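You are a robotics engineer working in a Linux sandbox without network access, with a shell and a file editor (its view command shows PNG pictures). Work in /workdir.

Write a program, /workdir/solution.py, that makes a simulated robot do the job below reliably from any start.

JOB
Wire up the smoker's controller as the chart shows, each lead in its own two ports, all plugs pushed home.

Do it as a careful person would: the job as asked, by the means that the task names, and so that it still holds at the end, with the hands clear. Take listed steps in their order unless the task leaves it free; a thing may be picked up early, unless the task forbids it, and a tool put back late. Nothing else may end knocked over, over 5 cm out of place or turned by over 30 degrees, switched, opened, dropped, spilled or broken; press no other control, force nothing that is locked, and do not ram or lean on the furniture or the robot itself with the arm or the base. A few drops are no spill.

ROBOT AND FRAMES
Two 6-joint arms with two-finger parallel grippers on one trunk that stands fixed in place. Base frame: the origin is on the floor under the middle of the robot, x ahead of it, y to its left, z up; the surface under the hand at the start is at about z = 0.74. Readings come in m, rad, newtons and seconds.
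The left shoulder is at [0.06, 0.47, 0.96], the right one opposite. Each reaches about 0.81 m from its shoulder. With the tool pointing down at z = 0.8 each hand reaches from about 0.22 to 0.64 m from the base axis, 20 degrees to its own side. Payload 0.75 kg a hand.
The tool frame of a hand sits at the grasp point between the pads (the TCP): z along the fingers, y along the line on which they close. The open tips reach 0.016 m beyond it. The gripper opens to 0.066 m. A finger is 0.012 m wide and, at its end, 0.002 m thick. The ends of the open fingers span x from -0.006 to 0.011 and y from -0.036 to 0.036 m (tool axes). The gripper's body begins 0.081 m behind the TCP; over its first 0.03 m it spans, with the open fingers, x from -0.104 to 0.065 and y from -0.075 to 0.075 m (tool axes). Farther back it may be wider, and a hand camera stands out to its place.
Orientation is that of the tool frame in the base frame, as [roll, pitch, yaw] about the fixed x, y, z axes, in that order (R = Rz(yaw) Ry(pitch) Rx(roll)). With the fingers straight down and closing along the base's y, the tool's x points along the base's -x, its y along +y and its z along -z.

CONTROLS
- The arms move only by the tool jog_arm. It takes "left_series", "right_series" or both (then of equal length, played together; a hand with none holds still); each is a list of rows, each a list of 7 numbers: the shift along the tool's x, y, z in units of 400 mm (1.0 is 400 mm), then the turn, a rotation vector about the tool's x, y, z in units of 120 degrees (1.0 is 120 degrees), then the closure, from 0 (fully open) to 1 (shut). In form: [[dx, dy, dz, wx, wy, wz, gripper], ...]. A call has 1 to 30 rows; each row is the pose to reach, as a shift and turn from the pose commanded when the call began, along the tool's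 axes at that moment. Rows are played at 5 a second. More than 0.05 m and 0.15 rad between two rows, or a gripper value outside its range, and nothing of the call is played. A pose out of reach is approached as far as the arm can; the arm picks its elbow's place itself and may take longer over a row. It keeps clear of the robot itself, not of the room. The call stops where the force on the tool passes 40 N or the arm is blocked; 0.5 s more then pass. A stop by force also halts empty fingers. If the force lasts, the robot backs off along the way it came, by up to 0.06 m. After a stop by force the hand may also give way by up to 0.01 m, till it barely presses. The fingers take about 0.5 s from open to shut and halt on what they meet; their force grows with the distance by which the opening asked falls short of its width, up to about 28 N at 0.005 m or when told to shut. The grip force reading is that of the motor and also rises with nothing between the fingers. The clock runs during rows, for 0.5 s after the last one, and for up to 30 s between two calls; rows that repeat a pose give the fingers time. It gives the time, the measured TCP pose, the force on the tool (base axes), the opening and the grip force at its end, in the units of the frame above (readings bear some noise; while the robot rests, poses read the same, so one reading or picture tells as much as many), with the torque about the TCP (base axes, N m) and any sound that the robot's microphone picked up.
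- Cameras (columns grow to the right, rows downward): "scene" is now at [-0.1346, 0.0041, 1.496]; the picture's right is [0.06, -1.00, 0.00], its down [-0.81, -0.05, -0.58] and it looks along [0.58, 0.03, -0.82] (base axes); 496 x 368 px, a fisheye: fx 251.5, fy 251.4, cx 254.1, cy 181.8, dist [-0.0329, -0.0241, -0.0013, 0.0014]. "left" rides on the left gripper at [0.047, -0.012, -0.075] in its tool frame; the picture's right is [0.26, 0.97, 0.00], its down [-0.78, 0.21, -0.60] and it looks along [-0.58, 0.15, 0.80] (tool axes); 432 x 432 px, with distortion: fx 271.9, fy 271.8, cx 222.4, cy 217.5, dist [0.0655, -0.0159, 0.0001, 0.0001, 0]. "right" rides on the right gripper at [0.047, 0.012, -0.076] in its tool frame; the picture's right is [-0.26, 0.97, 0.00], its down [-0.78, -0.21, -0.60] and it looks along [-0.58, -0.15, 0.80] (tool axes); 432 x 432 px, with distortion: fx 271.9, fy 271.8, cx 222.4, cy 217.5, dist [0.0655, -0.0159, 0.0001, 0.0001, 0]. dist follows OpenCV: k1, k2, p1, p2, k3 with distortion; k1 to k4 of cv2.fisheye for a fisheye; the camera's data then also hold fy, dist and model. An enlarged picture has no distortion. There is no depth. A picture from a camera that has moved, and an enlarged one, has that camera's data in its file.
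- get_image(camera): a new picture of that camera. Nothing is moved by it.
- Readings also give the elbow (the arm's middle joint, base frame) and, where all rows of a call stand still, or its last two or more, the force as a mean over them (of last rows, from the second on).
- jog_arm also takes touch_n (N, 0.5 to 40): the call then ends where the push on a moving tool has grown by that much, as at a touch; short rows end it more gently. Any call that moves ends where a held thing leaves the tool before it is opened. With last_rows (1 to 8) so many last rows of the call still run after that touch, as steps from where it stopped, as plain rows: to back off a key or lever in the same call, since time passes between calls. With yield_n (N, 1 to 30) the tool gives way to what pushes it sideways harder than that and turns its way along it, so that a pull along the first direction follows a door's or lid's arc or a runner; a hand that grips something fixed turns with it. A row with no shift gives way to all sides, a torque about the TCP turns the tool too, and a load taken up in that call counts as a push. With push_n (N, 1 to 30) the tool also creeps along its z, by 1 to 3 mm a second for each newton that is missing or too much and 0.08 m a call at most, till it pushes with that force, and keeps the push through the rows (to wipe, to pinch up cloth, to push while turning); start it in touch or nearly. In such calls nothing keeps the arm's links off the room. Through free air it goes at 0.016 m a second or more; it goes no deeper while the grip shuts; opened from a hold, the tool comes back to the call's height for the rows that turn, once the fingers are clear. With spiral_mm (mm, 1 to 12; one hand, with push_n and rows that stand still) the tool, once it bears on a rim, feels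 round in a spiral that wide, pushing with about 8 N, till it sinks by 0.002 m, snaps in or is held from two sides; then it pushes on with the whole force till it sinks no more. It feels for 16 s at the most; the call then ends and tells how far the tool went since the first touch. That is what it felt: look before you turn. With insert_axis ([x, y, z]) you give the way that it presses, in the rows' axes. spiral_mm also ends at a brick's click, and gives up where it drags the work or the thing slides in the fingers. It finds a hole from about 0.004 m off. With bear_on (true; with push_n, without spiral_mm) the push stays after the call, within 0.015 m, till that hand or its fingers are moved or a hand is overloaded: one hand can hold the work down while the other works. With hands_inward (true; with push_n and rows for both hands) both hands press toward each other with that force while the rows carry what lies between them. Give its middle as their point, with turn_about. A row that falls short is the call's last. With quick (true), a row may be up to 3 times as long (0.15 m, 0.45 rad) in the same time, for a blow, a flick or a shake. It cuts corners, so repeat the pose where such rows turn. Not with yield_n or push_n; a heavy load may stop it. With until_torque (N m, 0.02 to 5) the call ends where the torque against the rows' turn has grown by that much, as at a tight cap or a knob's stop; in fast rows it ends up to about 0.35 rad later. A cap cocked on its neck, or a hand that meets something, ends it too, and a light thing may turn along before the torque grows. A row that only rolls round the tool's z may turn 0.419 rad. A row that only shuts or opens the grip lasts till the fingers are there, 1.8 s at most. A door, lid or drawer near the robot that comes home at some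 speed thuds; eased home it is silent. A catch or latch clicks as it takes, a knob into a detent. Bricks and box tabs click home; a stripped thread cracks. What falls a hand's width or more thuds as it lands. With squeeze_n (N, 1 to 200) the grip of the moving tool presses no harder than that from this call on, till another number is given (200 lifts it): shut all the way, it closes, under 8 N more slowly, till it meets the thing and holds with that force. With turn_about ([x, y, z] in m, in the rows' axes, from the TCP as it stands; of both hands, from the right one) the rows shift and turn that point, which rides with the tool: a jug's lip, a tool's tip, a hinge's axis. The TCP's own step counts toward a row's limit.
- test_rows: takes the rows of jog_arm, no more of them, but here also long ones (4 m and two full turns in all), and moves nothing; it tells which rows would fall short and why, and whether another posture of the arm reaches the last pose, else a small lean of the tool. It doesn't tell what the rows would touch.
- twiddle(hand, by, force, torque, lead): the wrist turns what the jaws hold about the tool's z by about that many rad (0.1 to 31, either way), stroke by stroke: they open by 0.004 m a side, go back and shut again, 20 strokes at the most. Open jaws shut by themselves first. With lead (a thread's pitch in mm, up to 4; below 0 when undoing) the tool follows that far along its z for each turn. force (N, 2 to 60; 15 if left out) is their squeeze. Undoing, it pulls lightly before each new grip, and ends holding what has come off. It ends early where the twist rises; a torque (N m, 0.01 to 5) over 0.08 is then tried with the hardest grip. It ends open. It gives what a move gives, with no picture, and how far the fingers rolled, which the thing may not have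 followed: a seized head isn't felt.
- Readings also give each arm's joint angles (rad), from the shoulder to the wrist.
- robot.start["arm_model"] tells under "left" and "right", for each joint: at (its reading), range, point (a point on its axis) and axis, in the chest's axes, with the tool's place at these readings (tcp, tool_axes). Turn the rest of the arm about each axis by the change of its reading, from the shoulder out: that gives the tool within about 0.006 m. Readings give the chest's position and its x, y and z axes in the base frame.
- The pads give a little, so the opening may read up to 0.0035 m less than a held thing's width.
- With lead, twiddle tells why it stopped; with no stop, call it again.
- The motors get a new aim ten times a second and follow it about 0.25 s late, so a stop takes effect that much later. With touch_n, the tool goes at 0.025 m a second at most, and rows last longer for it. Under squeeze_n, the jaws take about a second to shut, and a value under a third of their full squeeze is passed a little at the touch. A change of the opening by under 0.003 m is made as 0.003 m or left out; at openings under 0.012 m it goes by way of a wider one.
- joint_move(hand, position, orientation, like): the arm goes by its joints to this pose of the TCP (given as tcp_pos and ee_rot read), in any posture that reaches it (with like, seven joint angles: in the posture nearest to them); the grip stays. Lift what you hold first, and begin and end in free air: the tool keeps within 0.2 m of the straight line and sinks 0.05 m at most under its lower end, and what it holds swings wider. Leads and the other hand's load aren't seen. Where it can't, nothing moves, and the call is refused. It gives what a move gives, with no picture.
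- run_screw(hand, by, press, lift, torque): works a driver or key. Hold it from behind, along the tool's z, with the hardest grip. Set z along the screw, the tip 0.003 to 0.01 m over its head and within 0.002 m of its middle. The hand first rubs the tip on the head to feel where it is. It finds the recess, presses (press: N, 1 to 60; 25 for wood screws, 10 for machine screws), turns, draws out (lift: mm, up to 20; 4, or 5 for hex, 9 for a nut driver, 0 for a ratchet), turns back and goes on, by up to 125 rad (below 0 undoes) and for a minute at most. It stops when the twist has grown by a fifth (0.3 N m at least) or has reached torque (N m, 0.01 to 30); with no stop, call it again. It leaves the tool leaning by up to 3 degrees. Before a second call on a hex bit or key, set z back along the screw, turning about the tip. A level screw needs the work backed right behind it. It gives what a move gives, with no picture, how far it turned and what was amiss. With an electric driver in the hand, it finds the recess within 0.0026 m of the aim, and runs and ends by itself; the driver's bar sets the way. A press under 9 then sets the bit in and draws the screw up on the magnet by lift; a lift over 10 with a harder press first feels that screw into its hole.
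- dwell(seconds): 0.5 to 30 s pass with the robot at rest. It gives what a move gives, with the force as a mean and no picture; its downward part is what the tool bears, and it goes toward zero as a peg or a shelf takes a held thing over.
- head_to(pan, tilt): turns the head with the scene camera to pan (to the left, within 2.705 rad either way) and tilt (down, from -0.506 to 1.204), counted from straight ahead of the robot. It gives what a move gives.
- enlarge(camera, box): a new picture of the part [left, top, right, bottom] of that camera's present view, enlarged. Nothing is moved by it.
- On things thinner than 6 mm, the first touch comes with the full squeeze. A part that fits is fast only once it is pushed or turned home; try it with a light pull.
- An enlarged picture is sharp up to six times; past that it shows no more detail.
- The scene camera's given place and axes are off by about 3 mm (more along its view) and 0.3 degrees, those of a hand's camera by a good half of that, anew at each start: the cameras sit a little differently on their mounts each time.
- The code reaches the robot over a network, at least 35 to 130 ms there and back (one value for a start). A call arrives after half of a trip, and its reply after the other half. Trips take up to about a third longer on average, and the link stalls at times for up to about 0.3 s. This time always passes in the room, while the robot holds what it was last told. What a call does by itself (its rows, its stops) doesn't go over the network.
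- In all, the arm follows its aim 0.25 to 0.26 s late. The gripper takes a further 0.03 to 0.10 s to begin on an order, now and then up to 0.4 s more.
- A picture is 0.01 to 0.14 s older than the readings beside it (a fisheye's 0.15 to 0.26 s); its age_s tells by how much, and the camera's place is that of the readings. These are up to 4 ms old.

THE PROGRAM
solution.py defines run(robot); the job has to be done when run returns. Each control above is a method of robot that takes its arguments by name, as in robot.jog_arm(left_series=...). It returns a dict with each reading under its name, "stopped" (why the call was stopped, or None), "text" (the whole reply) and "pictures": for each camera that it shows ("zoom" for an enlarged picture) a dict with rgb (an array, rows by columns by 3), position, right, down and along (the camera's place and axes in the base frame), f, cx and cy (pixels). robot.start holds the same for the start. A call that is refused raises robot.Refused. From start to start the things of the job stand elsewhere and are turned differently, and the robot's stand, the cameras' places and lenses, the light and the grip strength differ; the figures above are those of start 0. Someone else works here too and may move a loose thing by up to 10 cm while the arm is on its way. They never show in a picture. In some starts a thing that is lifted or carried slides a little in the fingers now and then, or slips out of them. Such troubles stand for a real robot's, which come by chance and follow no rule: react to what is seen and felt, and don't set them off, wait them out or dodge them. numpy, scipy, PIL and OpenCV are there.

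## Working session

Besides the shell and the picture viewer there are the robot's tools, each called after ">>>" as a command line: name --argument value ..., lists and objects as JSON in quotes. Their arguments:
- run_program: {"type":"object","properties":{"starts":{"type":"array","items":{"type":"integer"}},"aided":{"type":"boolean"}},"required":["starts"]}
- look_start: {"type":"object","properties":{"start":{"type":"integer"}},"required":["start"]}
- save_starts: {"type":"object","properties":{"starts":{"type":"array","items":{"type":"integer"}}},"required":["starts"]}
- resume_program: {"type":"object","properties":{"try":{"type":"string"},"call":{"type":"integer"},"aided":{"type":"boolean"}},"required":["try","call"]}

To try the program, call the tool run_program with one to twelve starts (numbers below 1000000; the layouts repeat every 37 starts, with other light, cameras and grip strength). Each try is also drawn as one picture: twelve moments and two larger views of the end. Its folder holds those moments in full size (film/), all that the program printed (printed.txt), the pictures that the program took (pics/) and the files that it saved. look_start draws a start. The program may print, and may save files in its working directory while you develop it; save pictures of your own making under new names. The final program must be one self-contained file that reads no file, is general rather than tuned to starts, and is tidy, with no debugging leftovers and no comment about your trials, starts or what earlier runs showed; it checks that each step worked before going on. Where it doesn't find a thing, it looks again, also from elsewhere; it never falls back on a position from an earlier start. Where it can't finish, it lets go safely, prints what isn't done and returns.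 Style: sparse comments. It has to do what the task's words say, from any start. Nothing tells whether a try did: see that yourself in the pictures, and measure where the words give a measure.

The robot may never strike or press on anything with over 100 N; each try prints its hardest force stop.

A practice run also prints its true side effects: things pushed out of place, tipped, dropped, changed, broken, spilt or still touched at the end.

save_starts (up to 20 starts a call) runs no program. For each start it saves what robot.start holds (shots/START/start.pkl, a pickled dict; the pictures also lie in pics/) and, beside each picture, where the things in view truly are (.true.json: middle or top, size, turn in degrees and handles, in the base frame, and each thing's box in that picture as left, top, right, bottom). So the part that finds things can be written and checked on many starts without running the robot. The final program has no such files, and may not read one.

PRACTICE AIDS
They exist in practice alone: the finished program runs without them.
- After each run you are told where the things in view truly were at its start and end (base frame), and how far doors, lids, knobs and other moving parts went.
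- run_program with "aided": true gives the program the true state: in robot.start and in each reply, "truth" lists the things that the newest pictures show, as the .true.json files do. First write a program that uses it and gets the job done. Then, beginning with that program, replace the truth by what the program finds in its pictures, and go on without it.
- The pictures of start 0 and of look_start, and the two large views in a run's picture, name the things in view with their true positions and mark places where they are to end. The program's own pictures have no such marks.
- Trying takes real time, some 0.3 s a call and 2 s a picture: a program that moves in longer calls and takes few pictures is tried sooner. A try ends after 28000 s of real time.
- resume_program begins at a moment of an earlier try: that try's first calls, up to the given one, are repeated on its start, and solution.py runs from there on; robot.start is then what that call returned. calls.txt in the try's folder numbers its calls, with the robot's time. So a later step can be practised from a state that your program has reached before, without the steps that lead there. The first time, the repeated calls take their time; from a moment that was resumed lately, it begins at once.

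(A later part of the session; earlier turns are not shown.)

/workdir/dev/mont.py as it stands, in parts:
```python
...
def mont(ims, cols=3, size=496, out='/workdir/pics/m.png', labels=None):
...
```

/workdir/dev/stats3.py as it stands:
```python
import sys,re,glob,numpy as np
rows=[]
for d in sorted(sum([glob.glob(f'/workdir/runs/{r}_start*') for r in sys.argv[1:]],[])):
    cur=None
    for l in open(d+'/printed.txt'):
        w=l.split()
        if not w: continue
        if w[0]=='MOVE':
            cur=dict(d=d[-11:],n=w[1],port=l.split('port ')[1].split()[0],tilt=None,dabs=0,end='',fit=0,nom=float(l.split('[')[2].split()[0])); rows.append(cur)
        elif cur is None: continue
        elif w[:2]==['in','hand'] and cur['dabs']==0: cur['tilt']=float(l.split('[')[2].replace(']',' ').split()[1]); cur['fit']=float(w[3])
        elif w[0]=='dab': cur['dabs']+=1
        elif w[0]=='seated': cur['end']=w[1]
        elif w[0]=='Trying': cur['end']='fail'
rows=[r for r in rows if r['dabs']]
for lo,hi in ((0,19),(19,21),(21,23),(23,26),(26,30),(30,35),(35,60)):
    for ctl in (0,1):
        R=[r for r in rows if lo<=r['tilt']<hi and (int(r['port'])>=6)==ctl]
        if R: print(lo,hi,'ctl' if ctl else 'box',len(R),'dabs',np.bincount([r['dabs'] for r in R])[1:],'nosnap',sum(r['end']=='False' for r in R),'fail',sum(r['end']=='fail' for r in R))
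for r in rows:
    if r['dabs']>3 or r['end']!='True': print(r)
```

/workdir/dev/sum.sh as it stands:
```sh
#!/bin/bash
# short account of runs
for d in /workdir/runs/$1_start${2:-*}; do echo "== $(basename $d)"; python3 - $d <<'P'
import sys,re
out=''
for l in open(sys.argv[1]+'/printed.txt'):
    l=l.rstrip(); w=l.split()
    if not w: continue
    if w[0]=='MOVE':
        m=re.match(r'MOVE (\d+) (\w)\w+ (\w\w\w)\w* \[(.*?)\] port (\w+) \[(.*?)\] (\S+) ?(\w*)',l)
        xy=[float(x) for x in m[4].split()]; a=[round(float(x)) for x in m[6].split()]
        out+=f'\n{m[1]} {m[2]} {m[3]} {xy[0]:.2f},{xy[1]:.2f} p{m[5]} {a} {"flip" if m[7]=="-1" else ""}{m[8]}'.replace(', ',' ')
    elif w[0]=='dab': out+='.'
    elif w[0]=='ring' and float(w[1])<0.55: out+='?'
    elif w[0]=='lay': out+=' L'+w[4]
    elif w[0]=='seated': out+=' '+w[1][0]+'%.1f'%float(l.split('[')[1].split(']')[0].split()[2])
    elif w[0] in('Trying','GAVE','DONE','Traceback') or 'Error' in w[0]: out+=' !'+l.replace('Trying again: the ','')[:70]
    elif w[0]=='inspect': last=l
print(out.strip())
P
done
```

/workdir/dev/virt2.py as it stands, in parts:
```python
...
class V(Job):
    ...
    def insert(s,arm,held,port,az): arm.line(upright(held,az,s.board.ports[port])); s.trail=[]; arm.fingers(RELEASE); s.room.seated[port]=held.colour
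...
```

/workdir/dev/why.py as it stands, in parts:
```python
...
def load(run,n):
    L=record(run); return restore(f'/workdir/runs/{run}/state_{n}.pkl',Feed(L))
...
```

>>> run_program --starts '[86,87,88,89,90,91,92,93,94,95,96,97]'

```text
start 86: the program ran to its end; ended at 730 s after 520 calls; force stops 0; side effects: none; picture: runs/032_start86/film.png
truly, at the start (base frame, m): red lead middle [0.453, 0.22, 0.743]; red plug middle [0.447, 0.385, 0.747], turned 6.0 degrees; red plug middle [0.459, 0.054, 0.747], turned 9.0 degrees; orange lead middle [0.402, -0.261, 0.743]; orange plug middle [0.413, -0.095, 0.747], turned 6.0 degrees; orange plug middle [0.391, -0.426, 0.747], turned -1.0 degrees; purple lead middle [0.295, 0.207, 0.743]; purple plug middle [0.273, 0.372, 0.747], turned 18.0 degrees; purple plug middle [0.318, 0.043, 0.747], turned 11.0 degrees; yellow lead middle [0.404, 0.217, 0.743]; yellow plug middle [0.411, 0.385, 0.747], turned 8.0 degrees; yellow plug middle [0.397, 0.049, 0.747], turned 1.0 degrees; green lead middle [0.287, -0.24, 0.743]; green plug middle [0.301, -0.073, 0.747], turned -1.0 degrees; green plug middle [0.272, -0.407, 0.747], turned 2.0 degrees; blue lead middle [0.35, -0.201, 0.743]
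truly, at the end (base frame, m): red lead middle [0.507, 0.201, 0.84]; red plug middle [0.516, 0.063, 0.814], turned 10.0 degrees; orange lead middle [0.506, 0.193, 0.881]; purple lead middle [0.508, 0.098, 0.828]; purple plug middle [0.503, 0.17, 0.798], turned -147.0 degrees; yellow lead middle [0.511, -0.077, 0.838]; yellow plug middle [0.503, -0.15, 0.795], turned 169.0 degrees; green lead middle [0.51, -0.174, 0.822]; green plug middle [0.503, -0.225, 0.795], turned 39.0 degrees; green plug middle [0.516, -0.078, 0.812], turned -79.0 degrees; blue lead middle [0.514, -0.172, 0.849]; blue plug middle [0.503, -0.299, 0.797], turned -26.0 degrees
 [0. 0.] [ 0.795 -0.5663 -0.7999]
  push 7 [-0.1 -0.1 5.2] [ 1.8 0.9 11.3] 
  push 11 [-0.2107 0.1297 -0.4196] [ 2.5 -0.7 17.4] snap
 stands 0.6 [-0.76  0.0942 0.0186]
 seated True [-0.76  0.0942 0.0186] [ 0.0022 -0.0328 -0.9995]
MARK 517 t 728
inspect 2:0.64/0.0 1:0.84/-0.2 0:0.69/1.1 11:0.58/0.1 10:0.81/-0.7 9:0.86/-0.3 6:0.55/-0.1 8:0.86/-0.2 7:0.72/-0.0 4:0.56/-0.0 5:0.72/0.2 3:0.84/0.0
DONE

start 87: the program ran to its end; ended at 993 s after 695 calls; force stops 0; side effects: none; picture: runs/032_start87/film.png
truly, at the start (base frame, m): red lead middle [0.31, 0.234, 0.743]; red plug middle [0.327, 0.07, 0.747], turned 13.0 degrees; orange lead middle [0.374, -0.18, 0.743]; orange plug middle [0.353, -0.016, 0.747], turned 17.0 degrees; orange plug middle [0.396, -0.344, 0.747], turned 11.0 degrees; purple lead middle [0.231, 0.251, 0.743]; purple plug middle [0.242, 0.086, 0.747], turned 7.0 degrees; yellow lead middle [0.4, 0.278, 0.743]; yellow plug middle [0.448, 0.441, 0.747], turned -10.0 degrees; yellow plug middle [0.376, 0.113, 0.747], turned -10.0 degrees; green lead middle [0.239,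 -0.196, 0.743]; green plug middle [0.222, -0.029, 0.747], turned 10.0 degrees; green plug middle [0.255, -0.363, 0.747], turned 13.0 degrees; blue lead middle [0.284, -0.186, 0.743]; blue plug middle [0.259, -0.023, 0.747], turned 11.0 degrees; blue plug middle [0.308, -0.35, 0.747], turned 163.0 degrees
truly, at the end (base frame, m): red lead middle [0.467, 0.181, 0.837]; red plug middle [0.467, 0.064, 0.815], turned 160.0 degrees; orange lead middle [0.455, 0.178, 0.822]; orange plug middle [0.465, 0.097, 0.815], turned 28.0 degrees; purple lead middle [0.455, 0.097, 0.83]; purple plug middle [0.454, 0.17, 0.797], turned -143.0 degrees; yellow lead middle [0.456, -0.071, 0.821]; yellow plug middle [0.453, -0.15, 0.795], turned 121.0 degrees; green lead middle [0.483, -0.167, 0.839]; green plug middle [0.466, -0.078, 0.812], turned 169.0 degrees; green plug middle [0.453, -0.225, 0.795], turned -169.0 degrees; blue lead middle [0.456, -0.181, 0.836]; blue plug middle [0.453, -0.298, 0.798], turned 146.0 degrees
ab [0. 0.] [ 0.9285 0.0118 -0.9909]
  push 7 [0.7 0.6 5.3] [ 3.3 -3.1 11. ] 
  push 11 [0.5179 0.78  0.2098] [ 3.2 -2.7 15.9] snap
 stands 0.8 [ 0.1896 0.4088 -0.0426]
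 seated True [ 0.1896 0.4088 -0.0426] [ 0.0129 -0.0162 -0.9998]
MARK 692 t 992
inspect 0:0.79/0.9 2:0.48/0.7 1:0.81/0.5 11:0.81/0.3 10:0.59/-1.0 8:0.86/-0.3 7:0.61/0.4 9:0.74/-0.5 6:0.69/-0.6 4:0.81/0.6 5:0.61/1.2 3:0.74/-0.0
DONE

start 88: the program ran to its end; ended at 834 s after 566 calls; force stops 0; side effects: none; picture: runs/032_start88/film.png
truly, at the start (base frame, m): red lead middle [0.319, 0.212, 0.743]; red plug middle [0.318, 0.378, 0.747], turned 4.0 degrees; red plug middle [0.319, 0.046, 0.747], turned 7.0 degrees; orange lead middle [0.351, -0.313, 0.743]; orange plug middle [0.352, -0.479, 0.747], turned 4.0 degrees; purple lead middle [0.246, 0.251, 0.743]; purple plug middle [0.236, 0.417, 0.747], turned 13.0 degrees; purple plug middle [0.255, 0.086, 0.747], turned 6.0 degrees; yellow lead middle [0.365, 0.149, 0.743]; yellow plug middle [0.365, 0.317, 0.747], turned 10.0 degrees; yellow plug middle [0.365, -0.019, 0.747], turned 3.0 degrees; green lead middle [0.245, -0.326, 0.743]; green plug middle [0.244, -0.158, 0.747], turned 4.0 degrees; green plug middle [0.245, -0.494, 0.747], turned 7.0 degrees; blue lead middle [0.309, -0.295, 0.743]; blue plug middle [0.308, -0.129, 0.747], turned 3.0 degrees
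truly, at the end (base frame, m): red lead middle [0.458, 0.137, 0.852]; red plug middle [0.453, 0.269, 0.797], turned -173.0 degrees; orange lead middle [0.49, 0.142, 0.869]; purple lead middle [0.449, 0.048, 0.84]; purple plug middle [0.453, 0.12, 0.797], turned -141.0 degrees; yellow lead middle [0.46, -0.129, 0.83]; yellow plug middle [0.466, -0.023, 0.812], turned -22.0 degrees; yellow plug middle [0.453, -0.2, 0.795], turned 155.0 degrees; green lead middle [0.464, -0.188, 0.867]; green plug middle [0.466, -0.127, 0.812], turned 66.0 degrees; green plug middle [0.453, -0.275, 0.795], turned -72.0 degrees; blue lead middle [0.454, -0.224, 0.853]; blue plug middle [0.453, -0.348, 0.799], turned -15.0 degrees
 1.2245 -0.8144 -0.5861]
  push 7 [ 0.7 -0.1 4.9] [ 3.7 -7.8 10.7] 
  push 11 [ 0.0474 0.2945 -0.4036] [-2.1 6.6 17.9] snap
 stands 0.6062 [-0.1433 -0.1687 -0.0325]
 seated True [-0.1433 -0.1687 -0.0325] [-0.0003 -0.0088 -1.  ]
MARK 563 t 832
inspect 1:0.86/0.1 0:0.78/0.2 2:0.66/-0.1 11:0.66/-0.2 10:0.71/-1.1 8:0.87/-0.5 6:0.59/-0.8 7:0.72/-0.4 9:0.80/-0.4 4:0.79/-0.3 5:0.82/1.0 3:0.84/-0.7
DONE

start 89: the program ran to its end; ended at 795 s after 572 calls; force stops 0; side effects: none; picture: runs/032_start89/film.png
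truly, at the start (base frame, m): red lead middle [0.359, 0.206, 0.743]; red plug middle [0.376, 0.371, 0.747], turned -1.0 degrees; red plug middle [0.341, 0.042, 0.747], turned 2.0 degrees; orange lead middle [0.406, -0.304, 0.743]; orange plug middle [0.421, -0.139, 0.747], turned 5.0 degrees; orange plug middle [0.391, -0.469, 0.747], turned -2.0 degrees; purple lead middle [0.385, 0.269, 0.744]; purple plug middle [0.434, 0.111, 0.748], turned -149.0 degrees; yellow lead middle [0.418, 0.172, 0.743]; yellow plug middle [0.425, 0.34, 0.747], turned 6.0 degrees; yellow plug middle [0.41, 0.004, 0.747], turned 2.0 degrees; green lead middle [0.264, -0.3, 0.743]; green plug middle [0.256, -0.133, 0.747], turned 6.0 degrees; green plug middle [0.271, -0.468, 0.747], turned 10.0 degrees; blue lead middle [0.345, -0.246, 0.743]; blue plug middle [0.348, -0.08, 0.747], turned 1.0 degrees
truly, at the end (base frame, m): red lead middle [0.521, 0.144, 0.844]; red plug middle [0.503, 0.269, 0.798], turned 146.0 degrees; orange lead middle [0.512, 0.144, 0.882]; purple lead middle [0.503, 0.049, 0.834]; purple plug middle [0.516, -0.058, 0.814], turned -42.0 degrees; yellow lead middle [0.529, -0.117, 0.882]; yellow plug middle [0.503, -0.2, 0.795], turned 156.0 degrees; green lead middle [0.49, -0.176, 0.829]; green plug middle [0.503, -0.275, 0.795], turned 66.0 degrees; green plug middle [0.516, -0.128, 0.812], turned -128.0 degrees; blue lead middle [0.511, -0.231, 0.84]; blue plug middle [0.516, -0.094, 0.815], turned 133.0 degrees; blue plug middle [0.503, -0.348, 0.798], turned 165.0 degrees
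 0.8 11.9] [ 0.3 35.8] 0.0136
  push 12 [-0.5 0.4 3.6] [ 8.2 6.6 15.3] 
  push 16 [-1.4811 0.1931 -0.6845] [ 9.  3. 20.2] snap
 stands 0.7312 [-0.1772 0.3222 0.0893]
 seated True [-0.1772 0.3222 0.0893] [ 0.0122 0.0044 -0.9999]
MARK 569 t 794
inspect 0:0.76/0.0 1:0.86/-0.6 2:0.68/0.3 7:0.85/-0.1 6:0.61/-0.4 9:0.83/-0.8 11:0.69/-0.4 10:0.64/-0.2 8:0.87/-0.5 4:0.80/-0.4 5:0.67/0.8 3:0.81/-0.6
DONE

start 90: the program ran to its end; ended at 841 s after 604 calls; force stops 0; side effects: none; picture: runs/032_start90/film.png
truly, at the start (base frame, m): red lead middle [0.307, 0.178, 0.743]; red plug middle [0.286, 0.342, 0.747], turned 12.0 degrees; red plug middle [0.327, 0.013, 0.747], turned 14.0 degrees; orange lead middle [0.305, -0.235, 0.743]; orange plug middle [0.29, -0.07, 0.747], turned 15.0 degrees; orange plug middle [0.32, -0.4, 0.747], turned 8.0 degrees; purple lead middle [0.228, 0.136, 0.743]; purple plug middle [0.246, -0.028, 0.747], turned 9.0 degrees; yellow lead middle [0.36, 0.087, 0.743]; yellow plug middle [0.37, 0.255, 0.747], turned 7.0 degrees; yellow plug middle [0.35, -0.08, 0.747], turned 0.0 degrees; green lead middle [0.249, -0.319, 0.743]; green plug middle [0.231, -0.152, 0.747], turned 10.0 degrees; green plug middle [0.265, -0.486, 0.747], turned 13.0 degrees; blue lead middle [0.381, -0.333, 0.743]; blue plug middle [0.331, -0.175, 0.747], turned 20.0 degrees
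truly, at the end (base frame, m): red lead middle [0.471, 0.102, 0.836]; red plug middle [0.466, -0.037, 0.815], turned -23.0 degrees; orange lead middle [0.449, 0.091, 0.831]; orange plug middle [0.453, 0.145, 0.797], turned 49.0 degrees; purple lead middle [0.458, -0.004, 0.835]; yellow lead middle [0.487, -0.166, 0.877]; yellow plug middle [0.466, -0.073, 0.812], turned -24.0 degrees; yellow plug middle [0.453, -0.25, 0.795], turned 156.0 degrees; green lead middle [0.497, -0.25, 0.823]; green plug middle [0.466, -0.178, 0.812], turned -85.0 degrees; green plug middle [0.453, -0.325, 0.795], turned 144.0 degrees; blue lead middle [0.459, -0.274, 0.85]; blue plug middle [0.453, -0.399, 0.798], turned -41.0 degrees
 0.3 -0.4 6.1] [ 1.  1.8 14. ] 
  push 11 [ 0.3 -0.6 3.8] [-1.2 8.2 19.1] 
  push 15 [-0.3727 -0.5358 -1.2813] [-1.4 4.4 22.9] snap
 stands 0.5437 [ 0.9383 0.0478 -0.3603]
 seated True [ 0.9383 0.0478 -0.3603] [ 0.0019 0.0027 -1.  ]
MARK 601 t 840
inspect 0:0.79/0.1 2:0.61/0.0 1:0.65/0.1 11:0.81/0.1 10:0.71/0.1 8:0.86/-0.1 9:0.80/-0.2 7:0.72/0.1 6:0.65/-0.5 4:0.79/0.2 5:0.74/0.9 3:0.81/-0.1
DONE

start 91: the program ran to its end; ended at 792 s after 563 calls; force stops 0; side effects: none; picture: runs/032_start91/film.png
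truly, at the start (base frame, m): red lead middle [0.487, 0.222, 0.743]; red plug middle [0.471, 0.387, 0.747], turned 9.0 degrees; red plug middle [0.502, 0.057, 0.747], turned 12.0 degrees; orange lead middle [0.413, -0.232, 0.743]; orange plug middle [0.409, -0.066, 0.747], turned 11.0 degrees; orange plug middle [0.417, -0.398, 0.747], turned 5.0 degrees; purple lead middle [0.389, 0.164, 0.744]; purple plug middle [0.397, 0.33, 0.747], turned 177.0 degrees; purple plug middle [0.381, -0.001, 0.747], turned -4.0 degrees; yellow lead middle [0.384, 0.101, 0.743]; yellow plug middle [0.436, 0.261, 0.747], turned -11.0 degrees; yellow plug middle [0.332, -0.059, 0.747], turned -14.0 degrees; green lead middle [0.365, -0.332, 0.743]; green plug middle [0.357, -0.165, 0.747], turned 7.0 degrees; green plug middle [0.373, -0.5, 0.747], turned 10.0 degrees; blue lead middle [0.432, -0.3, 0.743]
truly, at the end (base frame, m): red lead middle [0.562, 0.102, 0.837]; red plug middle [0.566, -0.036, 0.815], turned 21.0 degrees; orange lead middle [0.602, 0.074, 0.858]; orange plug middle [0.566, -0.003, 0.814], turned 11.0 degrees; purple lead middle [0.559, -0.033, 0.837]; purple plug middle [0.566, -0.108, 0.814], turned 26.0 degrees; yellow lead middle [0.554, -0.174, 0.824]; yellow plug middle [0.566, -0.073, 0.812], turned -155.0 degrees; yellow plug middle [0.553, -0.25, 0.795], turned 145.0 degrees; green lead middle [0.553, -0.278, 0.839]; green plug middle [0.553, -0.325, 0.795], turned -23.0 degrees; green plug middle [0.566, -0.178, 0.812], turned -175.0 degrees; blue lead middle [0.556, -0.282, 0.84]; blue plug middle [0.565, -0.144, 0.815], turned 173.0 degrees; blue plug middle [0.553, -0.398, 0.798], turned 160.0 degrees
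9 0.4 6.3] [ 8.2 12.1 8.4] 
  push 11 [ 0.9 -0.3 3.7] [ 0.3 -2.4 17.3] 
  push 15 [ 0.6936 -0.4679 -0.4418] [-4.8 -6.4 26. ] snap
 stands 0.7625 [0.7335 0.1859 0.1579]
 seated True [0.7335 0.1859 0.1579] [ 0.013 -0.0155 -0.9998]
MARK 560 t 790
inspect 0:0.76/0.2 1:0.79/-0.6 2:0.68/0.2 11:0.82/-0.6 10:0.51/-0.7 7:0.69/0.1 8:0.68/-0.5 6:0.66/-0.5 9:0.56/-0.6 4:0.67/-0.3 5:0.71/0.6 3:0.69/-0.2
DONE

start 92: the program ran to its end; ended at 910 s after 670 calls; force stops 0; side effects: none; picture: runs/032_start92/film.png
truly, at the start (base frame, m): red lead middle [0.427, 0.196, 0.745]; red plug middle [0.388, 0.357, 0.747], turned 13.0 degrees; red plug middle [0.463, 0.035, 0.747], turned -167.0 degrees; orange lead middle [0.422, -0.195, 0.743]; orange plug middle [0.405, -0.03, 0.747], turned 16.0 degrees; orange plug middle [0.439, -0.36, 0.747], turned 9.0 degrees; purple lead middle [0.269, 0.221, 0.743]; purple plug middle [0.279, 0.386, 0.747], turned 6.0 degrees; purple plug middle [0.259, 0.055, 0.747], turned 0.0 degrees; yellow lead middle [0.427, 0.27, 0.743]; yellow plug middle [0.456, 0.436, 0.747], turned 1.0 degrees; yellow plug middle [0.398, 0.105, 0.747], turned -7.0 degrees; green lead middle [0.31, -0.056, 0.743]; green plug middle [0.318, 0.112, 0.747], turned 3.0 degrees; green plug middle [0.301, -0.224, 0.747], turned 9.0 degrees; blue lead middle [0.334, -0.127, 0.745]
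truly, at the end (base frame, m): red lead middle [0.518, 0.24, 0.846]; red plug middle [0.503, 0.369, 0.797], turned 25.0 degrees; red plug middle [0.516, 0.113, 0.814], turned 141.0 degrees; orange lead middle [0.507, 0.228, 0.857]; orange plug middle [0.502, 0.296, 0.798], turned 62.0 degrees; purple lead middle [0.512, 0.15, 0.833]; yellow lead middle [0.502, 0.004, 0.833]; yellow plug middle [0.503, -0.1, 0.795], turned -30.0 degrees; yellow plug middle [0.516, 0.077, 0.812], turned -160.0 degrees; green lead middle [0.497, -0.128, 0.849]; green plug middle [0.503, -0.175, 0.795], turned -21.0 degrees; green plug middle [0.516, -0.028, 0.812], turned -172.0 degrees; blue lead middle [0.512, -0.131, 0.838]; blue plug middle [0.503, -0.248, 0.798], turned 157.0 degrees
6 -0.  5.7] [ 4.3 -3.1 9.9] 
  push 11 [ 0.9 -0.1 4. ] [-0.1 2.6 21.2] 
  push 15 [ 0.4997 0.0986 -0.068 ] [-2.2 3. 25.3] snap
 stands 0.5813 [ 0.0093 -0.1977 -0.3407]
 seated True [ 0.0093 -0.1977 -0.3407] [-0.0154 -0.0097 -0.9998]
MARK 667 t 909
inspect 0:0.77/0.1 2:0.64/0.7 1:0.82/-0.4 10:0.76/0.8 11:0.59/-0.0 7:0.82/0.4 9:0.64/0.3 8:0.66/0.0 6:0.69/0.1 5:0.69/0.7 4:0.71/-0.4 3:0.86/-0.3
DONE

start 93: the program ran to its end; ended at 811 s after 579 calls; force stops 0; side effects: none; picture: runs/032_start93/film.png
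truly, at the start (base frame, m): red lead middle [0.406, 0.275, 0.744]; red plug middle [0.382, 0.44, 0.747], turned 14.0 degrees; red plug middle [0.459, 0.117, 0.747], turned -170.0 degrees; orange lead middle [0.459, -0.194, 0.743]; orange plug middle [0.454, -0.028, 0.747], turned 12.0 degrees; orange plug middle [0.464, -0.36, 0.747], turned 5.0 degrees; purple lead middle [0.371, 0.071, 0.743]; purple plug middle [0.328, 0.231, 0.747], turned 25.0 degrees; purple plug middle [0.413, -0.089, 0.747], turned 18.0 degrees; yellow lead middle [0.415, 0.185, 0.743]; yellow plug middle [0.415, 0.353, 0.747], turned 8.0 degrees; yellow plug middle [0.415, 0.017, 0.747], turned 3.0 degrees; green lead middle [0.375, -0.328, 0.743]; green plug middle [0.331, -0.166, 0.747], turned 19.0 degrees; green plug middle [0.418, -0.49, 0.747], turned 22.0 degrees; blue lead middle [0.289, -0.268, 0.743]
truly, at the end (base frame, m): red lead middle [0.512, 0.154, 0.836]; red plug middle [0.516, 0.014, 0.815], turned -17.0 degrees; orange lead middle [0.504, 0.147, 0.837]; orange plug middle [0.515, 0.048, 0.815], turned -153.0 degrees; purple lead middle [0.505, 0.051, 0.826]; purple plug middle [0.516, -0.057, 0.815], turned -14.0 degrees; yellow lead middle [0.536, -0.11, 0.854]; yellow plug middle [0.503, -0.2, 0.795], turned 156.0 degrees; yellow plug middle [0.516, -0.022, 0.812], turned 160.0 degrees; green lead middle [0.5, -0.229, 0.85]; green plug middle [0.503, -0.275, 0.795], turned -38.0 degrees; green plug middle [0.516, -0.128, 0.812], turned -162.0 degrees; blue lead middle [0.511, -0.23, 0.839]; blue plug middle [0.503, -0.347, 0.798], turned 155.0 degrees
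.4 0.3 6.7] [ 3.7 -2.4 9.9] 
  push 11 [-0.1 0.2 4.4] [ 3.5 -2.9 15.6] 
  push 15 [0.0201 0.231 0.211 ] [ 4.9 -5.8 20.8] snap
 stands 0.6125 [-0.3499 -0.0013 0.5913]
 seated True [-0.3499 -0.0013 0.5913] [ 0.0041 -0.0342 -0.9994]
MARK 576 t 809
inspect 0:0.69/0.5 2:0.61/0.1 1:0.72/0.4 10:0.69/-1.0 11:0.82/-0.5 7:0.72/0.0 8:0.87/-0.3 9:0.79/-0.7 6:0.62/-1.0 5:0.64/1.0 4:0.73/-0.1 3:0.81/-0.5
DONE

start 94: the program ran to its end; ended at 1128 s after 770 calls; force stops 0; side effects: none; picture: runs/032_start94/film.png
truly, at the start (base frame, m): red lead middle [0.204, 0.131, 0.743]; red plug middle [0.204, 0.297, 0.747], turned 4.0 degrees; orange lead middle [0.357, -0.287, 0.743]; orange plug middle [0.375, -0.122, 0.747], turned 4.0 degrees; orange plug middle [0.339, -0.451, 0.747], turned -3.0 degrees; purple lead middle [0.264, 0.128, 0.743]; purple plug middle [0.238, 0.292, 0.747], turned 19.0 degrees; purple plug middle [0.289, -0.036, 0.747], turned 12.0 degrees; yellow lead middle [0.38, 0.131, 0.743]; yellow plug middle [0.386, 0.299, 0.747], turned 8.0 degrees; yellow plug middle [0.373, -0.037, 0.747], turned 1.0 degrees; blue lead middle [0.293, -0.266, 0.743]; blue plug middle [0.322, -0.103, 0.747], turned -8.0 degrees; blue plug middle [0.263, -0.429, 0.747], turned 144.0 degrees; wiring chart middle [0.73, -0.162, 0.873], turned -96.0 degrees
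truly, at the end (base frame, m): red lead middle [0.464, 0.142, 0.836]; red plug middle [0.466, 0.013, 0.814], turned 170.0 degrees; orange lead middle [0.475, 0.144, 0.88]; purple lead middle [0.447, 0.046, 0.833]; purple plug middle [0.466, -0.057, 0.814], turned -12.0 degrees; yellow lead middle [0.469, -0.104, 0.835]; yellow plug middle [0.466, -0.023, 0.812], turned -11.0 degrees; yellow plug middle [0.453, -0.2, 0.795], turned -65.0 degrees; green lead middle [0.451, -0.226, 0.841]; green plug middle [0.453, -0.275, 0.795], turned -26.0 degrees; green plug middle [0.466, -0.128, 0.812], turned -152.0 degrees; blue lead middle [0.467, -0.217, 0.844]; blue plug middle [0.453, -0.349, 0.798], turned 50.0 degrees
.2 5.3] [ 4.8 5.2 10.2] 
  push 11 [0.1 0.4 3. ] [ 0.4 -1.7 18.5] 
  push 15 [-0.581  0.2169 -1.1912] [ 1.  1.6 21.8] snap
 stands 0.6625 [ 0.2373 -0.0141 -0.3327]
 seated True [ 0.2373 -0.0141 -0.3327] [-0.0074 0.0052 -1.  ]
MARK 767 t 1127
inspect 0:0.81/-0.4 2:0.63/0.2 1:0.80/-0.9 7:0.62/-0.4 9:0.71/-0.7 6:0.86/-0.8 10:0.39/1.4 8:0.86/-0.4 11:0.83/-0.7 5:0.81/-0.1 3:0.84/-0.9 4:0.69/-0.6
DONE

start 95: the program ran to its end; ended at 772 s after 560 calls; force stops 0; side effects: none; picture: runs/032_start95/film.png
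truly, at the start (base frame, m): red lead middle [0.358, 0.221, 0.743]; red plug middle [0.372, 0.387, 0.747], turned -1.0 degrees; red plug middle [0.343, 0.056, 0.747], turned 2.0 degrees; orange lead middle [0.415, -0.265, 0.743]; orange plug middle [0.415, -0.099, 0.747], turned 8.0 degrees; orange plug middle [0.415, -0.431, 0.747], turned 3.0 degrees; purple lead middle [0.303, 0.218, 0.743]; purple plug middle [0.316, 0.384, 0.747], turned 5.0 degrees; purple plug middle [0.289, 0.053, 0.747], turned -2.0 degrees; yellow lead middle [0.47, 0.245, 0.743]; yellow plug middle [0.508, 0.409, 0.747], turned -6.0 degrees; yellow plug middle [0.463, 0.076, 0.747], turned -5.0 degrees; green lead middle [0.288, -0.242, 0.743]; green plug middle [0.301, -0.075, 0.747], turned -1.0 degrees; blue lead middle [0.353, -0.32, 0.743]; blue plug middle [0.361, -0.155, 0.747], turned -1.0 degrees
truly, at the end (base frame, m): red lead middle [0.511, 0.144, 0.845]; red plug middle [0.503, 0.269, 0.797], turned -150.0 degrees; orange lead middle [0.544, 0.135, 0.87]; orange plug middle [0.516, 0.047, 0.814], turned 19.0 degrees; purple lead middle [0.544, 0.027, 0.867]; purple plug middle [0.516, -0.057, 0.814], turned 111.0 degrees; yellow lead middle [0.531, -0.128, 0.876]; yellow plug middle [0.503, -0.2, 0.795], turned 116.0 degrees; green lead middle [0.513, -0.223, 0.826]; green plug middle [0.503, -0.275, 0.795], turned 4.0 degrees; green plug middle [0.516, -0.128, 0.812], turned -135.0 degrees; blue lead middle [0.511, -0.222, 0.854]; blue plug middle [0.502, -0.349, 0.798], turned -16.0 degrees
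.2 0. 6.6] [ 3.9 -2. 10.5] 
  push 11 [0.1 0.3 4.1] [ 4.6 -1.7 15.7] 
  push 15 [-1.4204 0.3605 -0.8187] [ 2.4 1.1 20.1] snap
 stands 0.8938 [-1.3851 -0.284  0.2429]
 seated True [-1.3851 -0.284  0.2429] [ 0.0061 -0.0005 -1.  ]
MARK 557 t 770
inspect 2:0.79/0.0 0:0.79/0.3 1:0.88/-0.1 11:0.84/-0.3 10:0.75/-0.7 8:0.87/-0.4 9:0.78/-0.6 7:0.86/-0.3 6:0.82/-0.3 4:0.63/-0.6 5:0.81/0.1 3:0.81/-0.1
DONE

start 96: the program ran to its end; ended at 880 s after 580 calls; force stops 0; side effects: none; picture: runs/032_start96/film.png
truly, at the start (base frame, m): red lead middle [0.419, 0.132, 0.743]; red plug middle [0.429, 0.297, 0.747], turned 4.0 degrees; red plug middle [0.406, -0.033, 0.747], turned 4.0 degrees; orange lead middle [0.509, -0.427, 0.743]; orange plug middle [0.481, -0.263, 0.747], turned 20.0 degrees; purple lead middle [0.422, 0.2, 0.744]; purple plug middle [0.355, 0.352, 0.747], turned -156.0 degrees; purple plug middle [0.491, 0.05, 0.748], turned 16.0 degrees; yellow lead middle [0.465, 0.085, 0.743]; yellow plug middle [0.465, 0.253, 0.747], turned 16.0 degrees; yellow plug middle [0.465, -0.083, 0.747], turned 3.0 degrees; green lead middle [0.449, -0.494, 0.743]; green plug middle [0.439, -0.327, 0.747], turned 7.0 degrees; green plug middle [0.458, -0.662, 0.747], turned 10.0 degrees; blue lead middle [0.39, -0.376, 0.743]; blue plug middle [0.389, -0.21, 0.747], turned 3.0 degrees
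truly, at the end (base frame, m): red lead middle [0.571, 0.039, 0.849]; red plug middle [0.566, -0.086, 0.815], turned 92.0 degrees; purple lead middle [0.582, -0.066, 0.88]; purple plug middle [0.565, -0.157, 0.815], turned -170.0 degrees; yellow lead middle [0.561, -0.21, 0.883]; yellow plug middle [0.553, -0.3, 0.795], turned 102.0 degrees; yellow plug middle [0.566, -0.123, 0.812], turned 117.0 degrees; green lead middle [0.602, -0.296, 0.858]; green plug middle [0.553, -0.375, 0.795], turned 36.0 degrees; green plug middle [0.566, -0.227, 0.812], turned 82.0 degrees; blue lead middle [0.566, -0.322, 0.842]; blue plug middle [0.553, -0.449, 0.798], turned -37.0 degrees
[-0.3893 0.3821 -1.4371]
  push 7 [-0.7 0.2 4.7] [ 3.5 -4.9 11. ] 
  push 11 [-0.9475 0.2754 -0.4816] [ 1.5 -1. 17.5] snap
 stands 0.6687 [-0.5432 0.2728 -0.0618]
 seated True [-0.5432 0.2728 -0.0618] [ 0.0045 -0.0064 -1.  ]
MARK 577 t 878
inspect 0:0.69/-0.2 2:0.84/-0.5 1:0.74/-0.6 7:0.85/-0.0 10:0.72/-0.3 11:0.82/-0.6 9:0.87/-0.8 8:0.82/-0.4 6:0.86/-0.9 5:0.74/-0.1 4:0.78/-0.8 3:0.79/-0.6
DONE

start 97: the program ran to its end; ended at 840 s after 605 calls; force stops 0; side effects: none; picture: runs/032_start97/film.png
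truly, at the start (base frame, m): red lead middle [0.322, 0.204, 0.743]; red plug middle [0.314, 0.37, 0.747], turned 7.0 degrees; red plug middle [0.329, 0.039, 0.747], turned 9.0 degrees; orange lead middle [0.429, -0.303, 0.75]; orange plug middle [0.412, -0.135, 0.747], turned 11.0 degrees; orange plug middle [0.47, -0.461, 0.747], turned 15.0 degrees; purple lead middle [0.249, 0.241, 0.743]; purple plug middle [0.259, 0.076, 0.747], turned 6.0 degrees; yellow lead middle [0.378, 0.152, 0.743]; yellow plug middle [0.386, 0.32, 0.747], turned 7.0 degrees; yellow plug middle [0.371, -0.015, 0.747], turned 0.0 degrees; green lead middle [0.257, -0.163, 0.743]; green plug middle [0.285, 0.002, 0.747], turned -6.0 degrees; green plug middle [0.228, -0.329, 0.747], turned -3.0 degrees; blue lead middle [0.376, -0.251, 0.743]; blue plug middle [0.351, -0.087, 0.747], turned 11.0 degrees
truly, at the end (base frame, m): red lead middle [0.467, 0.139, 0.849]; red plug middle [0.453, 0.269, 0.798], turned 176.0 degrees; orange lead middle [0.457, 0.125, 0.829]; purple lead middle [0.457, 0.045, 0.831]; purple plug middle [0.454, 0.12, 0.798], turned -155.0 degrees; yellow lead middle [0.464, -0.129, 0.835]; yellow plug middle [0.466, -0.023, 0.812], turned -27.0 degrees; yellow plug middle [0.453, -0.201, 0.795], turned 140.0 degrees; green lead middle [0.452, -0.227, 0.841]; green plug middle [0.453, -0.275, 0.795], turned -34.0 degrees; green plug middle [0.466, -0.128, 0.812], turned -143.0 degrees; blue lead middle [0.459, -0.223, 0.852]; blue plug middle [0.453, -0.35, 0.797], turned -10.0 degrees
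4 0.2 6. ] [-1.8 6.1 11.5] 
  push 11 [-0.5 -0.  3.3] [ 5.5 -7.8 17. ] 
  push 15 [-0.7331 0.0612 -0.722 ] [ 1.1 -0.1 22.3] snap
 stands 0.5938 [0.3436 0.1835 0.1211]
 seated True [0.3436 0.1835 0.1211] [ 0.0023 -0.0101 -0.9999]
MARK 602 t 839
inspect 0:0.76/0.4 2:0.52/0.4 1:0.84/0.3 11:0.66/-0.1 10:0.79/-1.2 8:0.87/-0.5 7:0.66/0.7 9:0.84/-1.0 6:0.61/-0.8 4:0.69/-0.7 5:0.76/-0.5 3:0.82/-0.4
DONE
```

```bash
cd /workdir; cp -r src src_032; grep -E "^(Trying|Leaving|The |seeking| brink)" runs/032_start*/printed.txt | cut -c10-150; python3 dev/stats2.py shift 032 | grep -E " [a-z]{3} 2 " | cut -c1-150;  python3 dev/stats2.py kick 032 | cut -c1-150; python3 dev/stats3.py 032 | grep "{"; grep -c UNPLUG runs/032_start*/printed.txt | tr '\n' ' '; dev/sum.sh 032 94; grep inspect runs/032_start94/printed.txt | grep -o " 10:[^ ]*" | tr '\n' ' '
```

```text
start87/printed.txt:Trying again: the yellow plug lies otherwise than it seemed.
start87/printed.txt:Trying again: the yellow plug lies otherwise than it seemed.
start87/printed.txt:Trying again: the yellow plug lies otherwise than it seemed.
start87/printed.txt:Trying again: the yellow plug lies otherwise than it seemed.
start87/printed.txt:Trying again: the red plug lies otherwise than it seemed.
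start91/printed.txt: brink [0.0719]
start92/printed.txt:Trying again: the green plug sits badly in the fingers.
start92/printed.txt:Trying again: the yellow plug is not in plain view where it was.
start92/printed.txt:Trying again: the orange plug lies otherwise than it seemed.
start92/printed.txt: brink [0.0966]
start92/printed.txt:Trying again: the left arm does not reach there.
start92/printed.txt:Trying again: the orange plug lies otherwise than it seemed.
start93/printed.txt: brink [0.0891]
start94/printed.txt:seeking red
start94/printed.txt: brink [0.121]
start94/printed.txt:Trying again: the blue plug has moved.
start94/printed.txt:Trying again: the blue plug lies otherwise than it seemed.
start94/printed.txt:Trying again: the blue plug lies otherwise than it seemed.
start94/printed.txt:Trying again: the blue plug has moved.
start94/printed.txt:Trying again: the blue plug lies otherwise than it seemed.
start94/printed.txt:Trying again: the blue plug lies otherwise than it seemed.
start94/printed.txt:Trying again: the blue plug lies otherwise than it seemed.
start94/printed.txt:Trying again: the blue plug has moved.
start96/printed.txt: brink [0.1148]
start96/printed.txt: brink [0.0058]
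start96/printed.txt: brink [0.0156]
start96/printed.txt: brink [0.09]
start97/printed.txt: brink [0.1225]
032_91 463 l pur 2 tilt 0 1 from -0.14,0.30,84 to -0.16,0.05,90 -> ['-0.17,-0.27,-84']
032_92 546 r ora 2 tilt 0 1 from -0.06,-0.36,-84 to -0.13,-0.05,-90 -> ['-0.12,-0.10,-96']
032_93 467 r ora 2 tilt 0 1 from -0.05,-0.02,90 to -0.13,-0.05,-90 -> ['-0.18,0.26,126']
032_96 354 l yel 2 tilt 0 1 from -0.09,0.25,90 to -0.16,0.05,89 -> ['-0.07,0.22,66']
032_96 466 r ora 2 tilt 0 1 from -0.02,-0.59,-78 to -0.16,-0.05,-91 -> ['-0.27,0.14,-162']
032_97 449 r ora 2 tilt 0 1 from 0.02,-0.47,-78 to -0.10,-0.05,-89 -> ['-0.09,0.26,78']
032_86 104 r gre p11 [0, 0] bring 0.13 0.5 24; | ora -0.09,-0.09 -> -0.02,-0.01
032_90 139 r blu p5 [-30, 30] lay None 20 0 0.17 | ora -0.13,-0.40 -> -0.04,0.02
032_91 280 r yel p3 [-40, 20] lay None 30 0 0.17 | pur -0.17,-0.01 -> 0.03,-0.02
032_91 280 r yel p3 [-40, 20] lay None 30 0 0.17 | pur -0.16,0.33 -> 0.02,-0.02
032_92 63 r blu p5 [-10, 50] lay 45 30 0 0.17 4 | ora -0.06,-0.36 -> -0.03,0.32
032_92 468 l yel p8 [20, -40] lay None 30 0 0.17 | ora -0.10,-0.03 -> None
032_94 69 l red pNone [0, 0] set down 10.5 [0.3 | yel -0.07,0.30 -> None
032_95 63 r gre p4 [40, -20] lay None 20 0 0.17 | blu -0.14,-0.16 -> -0.05,0.01
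032_96 60 l red p0 [-50, 10] lay None 30 0 0.17 | pur -0.06,0.05 -> -0.02,-0.00
{'d': '032_start89', 'n': '358', 'port': '4', 'tilt': 41.7, 'dabs': 4, 'end': 'True', 'fit': 0.6875, 'nom': 40.0}
{'d': '032_start92', 'n': '364', 'port': '2', 'tilt': 41.8, 'dabs': 4, 'end': 'True', 'fit': 0.675, 'nom': 40.0}
{'d': '032_start93', 'n': '414', 'port': '9', 'tilt': 30.0, 'dabs': 4, 'end': 'True', 'fit': 0.725, 'nom': 32.0}
{'d': '032_start94', 'n': '673', 'port': '4', 'tilt': 40.6, 'dabs': 4, 'end': 'True', 'fit': 0.6937, 'nom': 40.0}
runs/032_start86/printed.txt:0 runs/032_start87/printed.txt:1 runs/032_start88/printed.txt:1 runs/032_start89/printed.txt:0 runs/032_start90/printed.txt:2 runs/032_start91/printed.txt:0 runs/032_start92/printed.txt:0 runs/032_start93/printed.txt:0 runs/032_start94/printed.txt:2 runs/032_start95/printed.txt:1 runs/032_start96/printed.txt:0 runs/032_start97/printed.txt:1 == 032_start94
69 l red 0.20,0.30 pNone [0 0 0 0] ROLL
94 l red 0.35,-0.07 p0 [40 -15 0 -60]  L0.17. T0.5
133 l red 0.38,0.48 p7 [40 0 0 0] . T-0.4
168 l pur 0.29,-0.03 p2 [40 0 40 -20]  L0.17... T0.0
218 l pur 0.31,0.34 p9 [32 -15 -20 0] . T1.0
252 r ora 0.34,-0.45 p6 [40 0 20 -40]  L0.17. T0.1
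286 l ora 0.33,0.24 p1 [24 0 0 0] . T0.4
322 r blu 0.32,-0.10 p10 [40 0 20 -40]  L0.17. T-0.7
359 l blu 0.40,0.01 pNone [-20 0 0 0]  !blue plug has moved.
373 r blu 0.40,0.01 pNone [40 0 0 0] flip !blue plug lies otherwise than it seemed.
384 r blu 0.40,0.01 pNone [-35 -15 0 0]  !blue plug lies otherwise than it seemed.
394 l blu 0.40,0.01 pNone [-20 0 0 0]  !blue plug has moved.
408 r blu 0.47,-0.09 p10 [40 0 20 -40] UNPLUG L0.17. T1.0
446 l blu 0.40,0.02 pNone [-20 -15 0 0]  !blue plug lies otherwise than it seemed.
456 r blu 0.40,0.02 pNone [40 -15 0 0] flip !blue plug lies otherwise than it seemed.
467 r blu 0.40,0.02 pNone [-35 -15 0 0]  !blue plug lies otherwise than it seemed.
477 l blu 0.40,0.02 pNone [-20 -15 0 0]  !blue plug has moved.
491 r blu 0.47,-0.09 p10 [40 0 20 -40] UNPLUG L0.17. T-0.2
532 l blu 0.35,0.06 pNone [0 0 0 0] 
555 r blu 0.30,0.03 p5 [24 -30 -30 0] . T0.7
594 l yel 0.39,0.30 p8 [32 0 0 -40]  L0.17. T-0.2
638 r yel 0.40,0.04 p3 [32 -30 0 0] . T-0.1
673 r gre 0.24,-0.14 p4 [40 45 -40 20]  L0.17.... T-0.8
736 r gre 0.26,-0.31 p11 [40 0 0 0] . T-0.3 !DONE
 10:0.68/-0.3  10:0.75/-0.8  10:0.68/-0.2  10:0.74/-0.6  10:0.76/-0.7  10:0.77/-0.9  10:0.75/-0.8  10:0.77/-0.7  10:0.78/-0.7  10:0.76/-0.5  10:0.81/-1.5  10:0.81/-1.5  10:0.74/-0.9  10:0.46/-1.2  10:0.57/-1.4  10:0.56/-1.5  10:0.39/1.4 
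```

```bash
cd /workdir; python3 - <<'E'
import pickle,cv2,numpy as np,sys
sys.path.insert(0,'dev'); from mont import mont
ims,lab=[],[]
for s in range(86,98):
    L=pickle.load(open(f'runs/032_start{s}/log.pkl','rb'))
    ims.append(cv2.imdecode(list(L[-2][2]['pictures'].values())[0]['rgb'],1)[...,::-1].copy()); lab.append(str(s))
mont([(255*(i[...,::-1][...,::-1]/255.)**0.8).astype(np.uint8) for i in ims],4,450,labels=lab)
E
```

```text
(no output)
```

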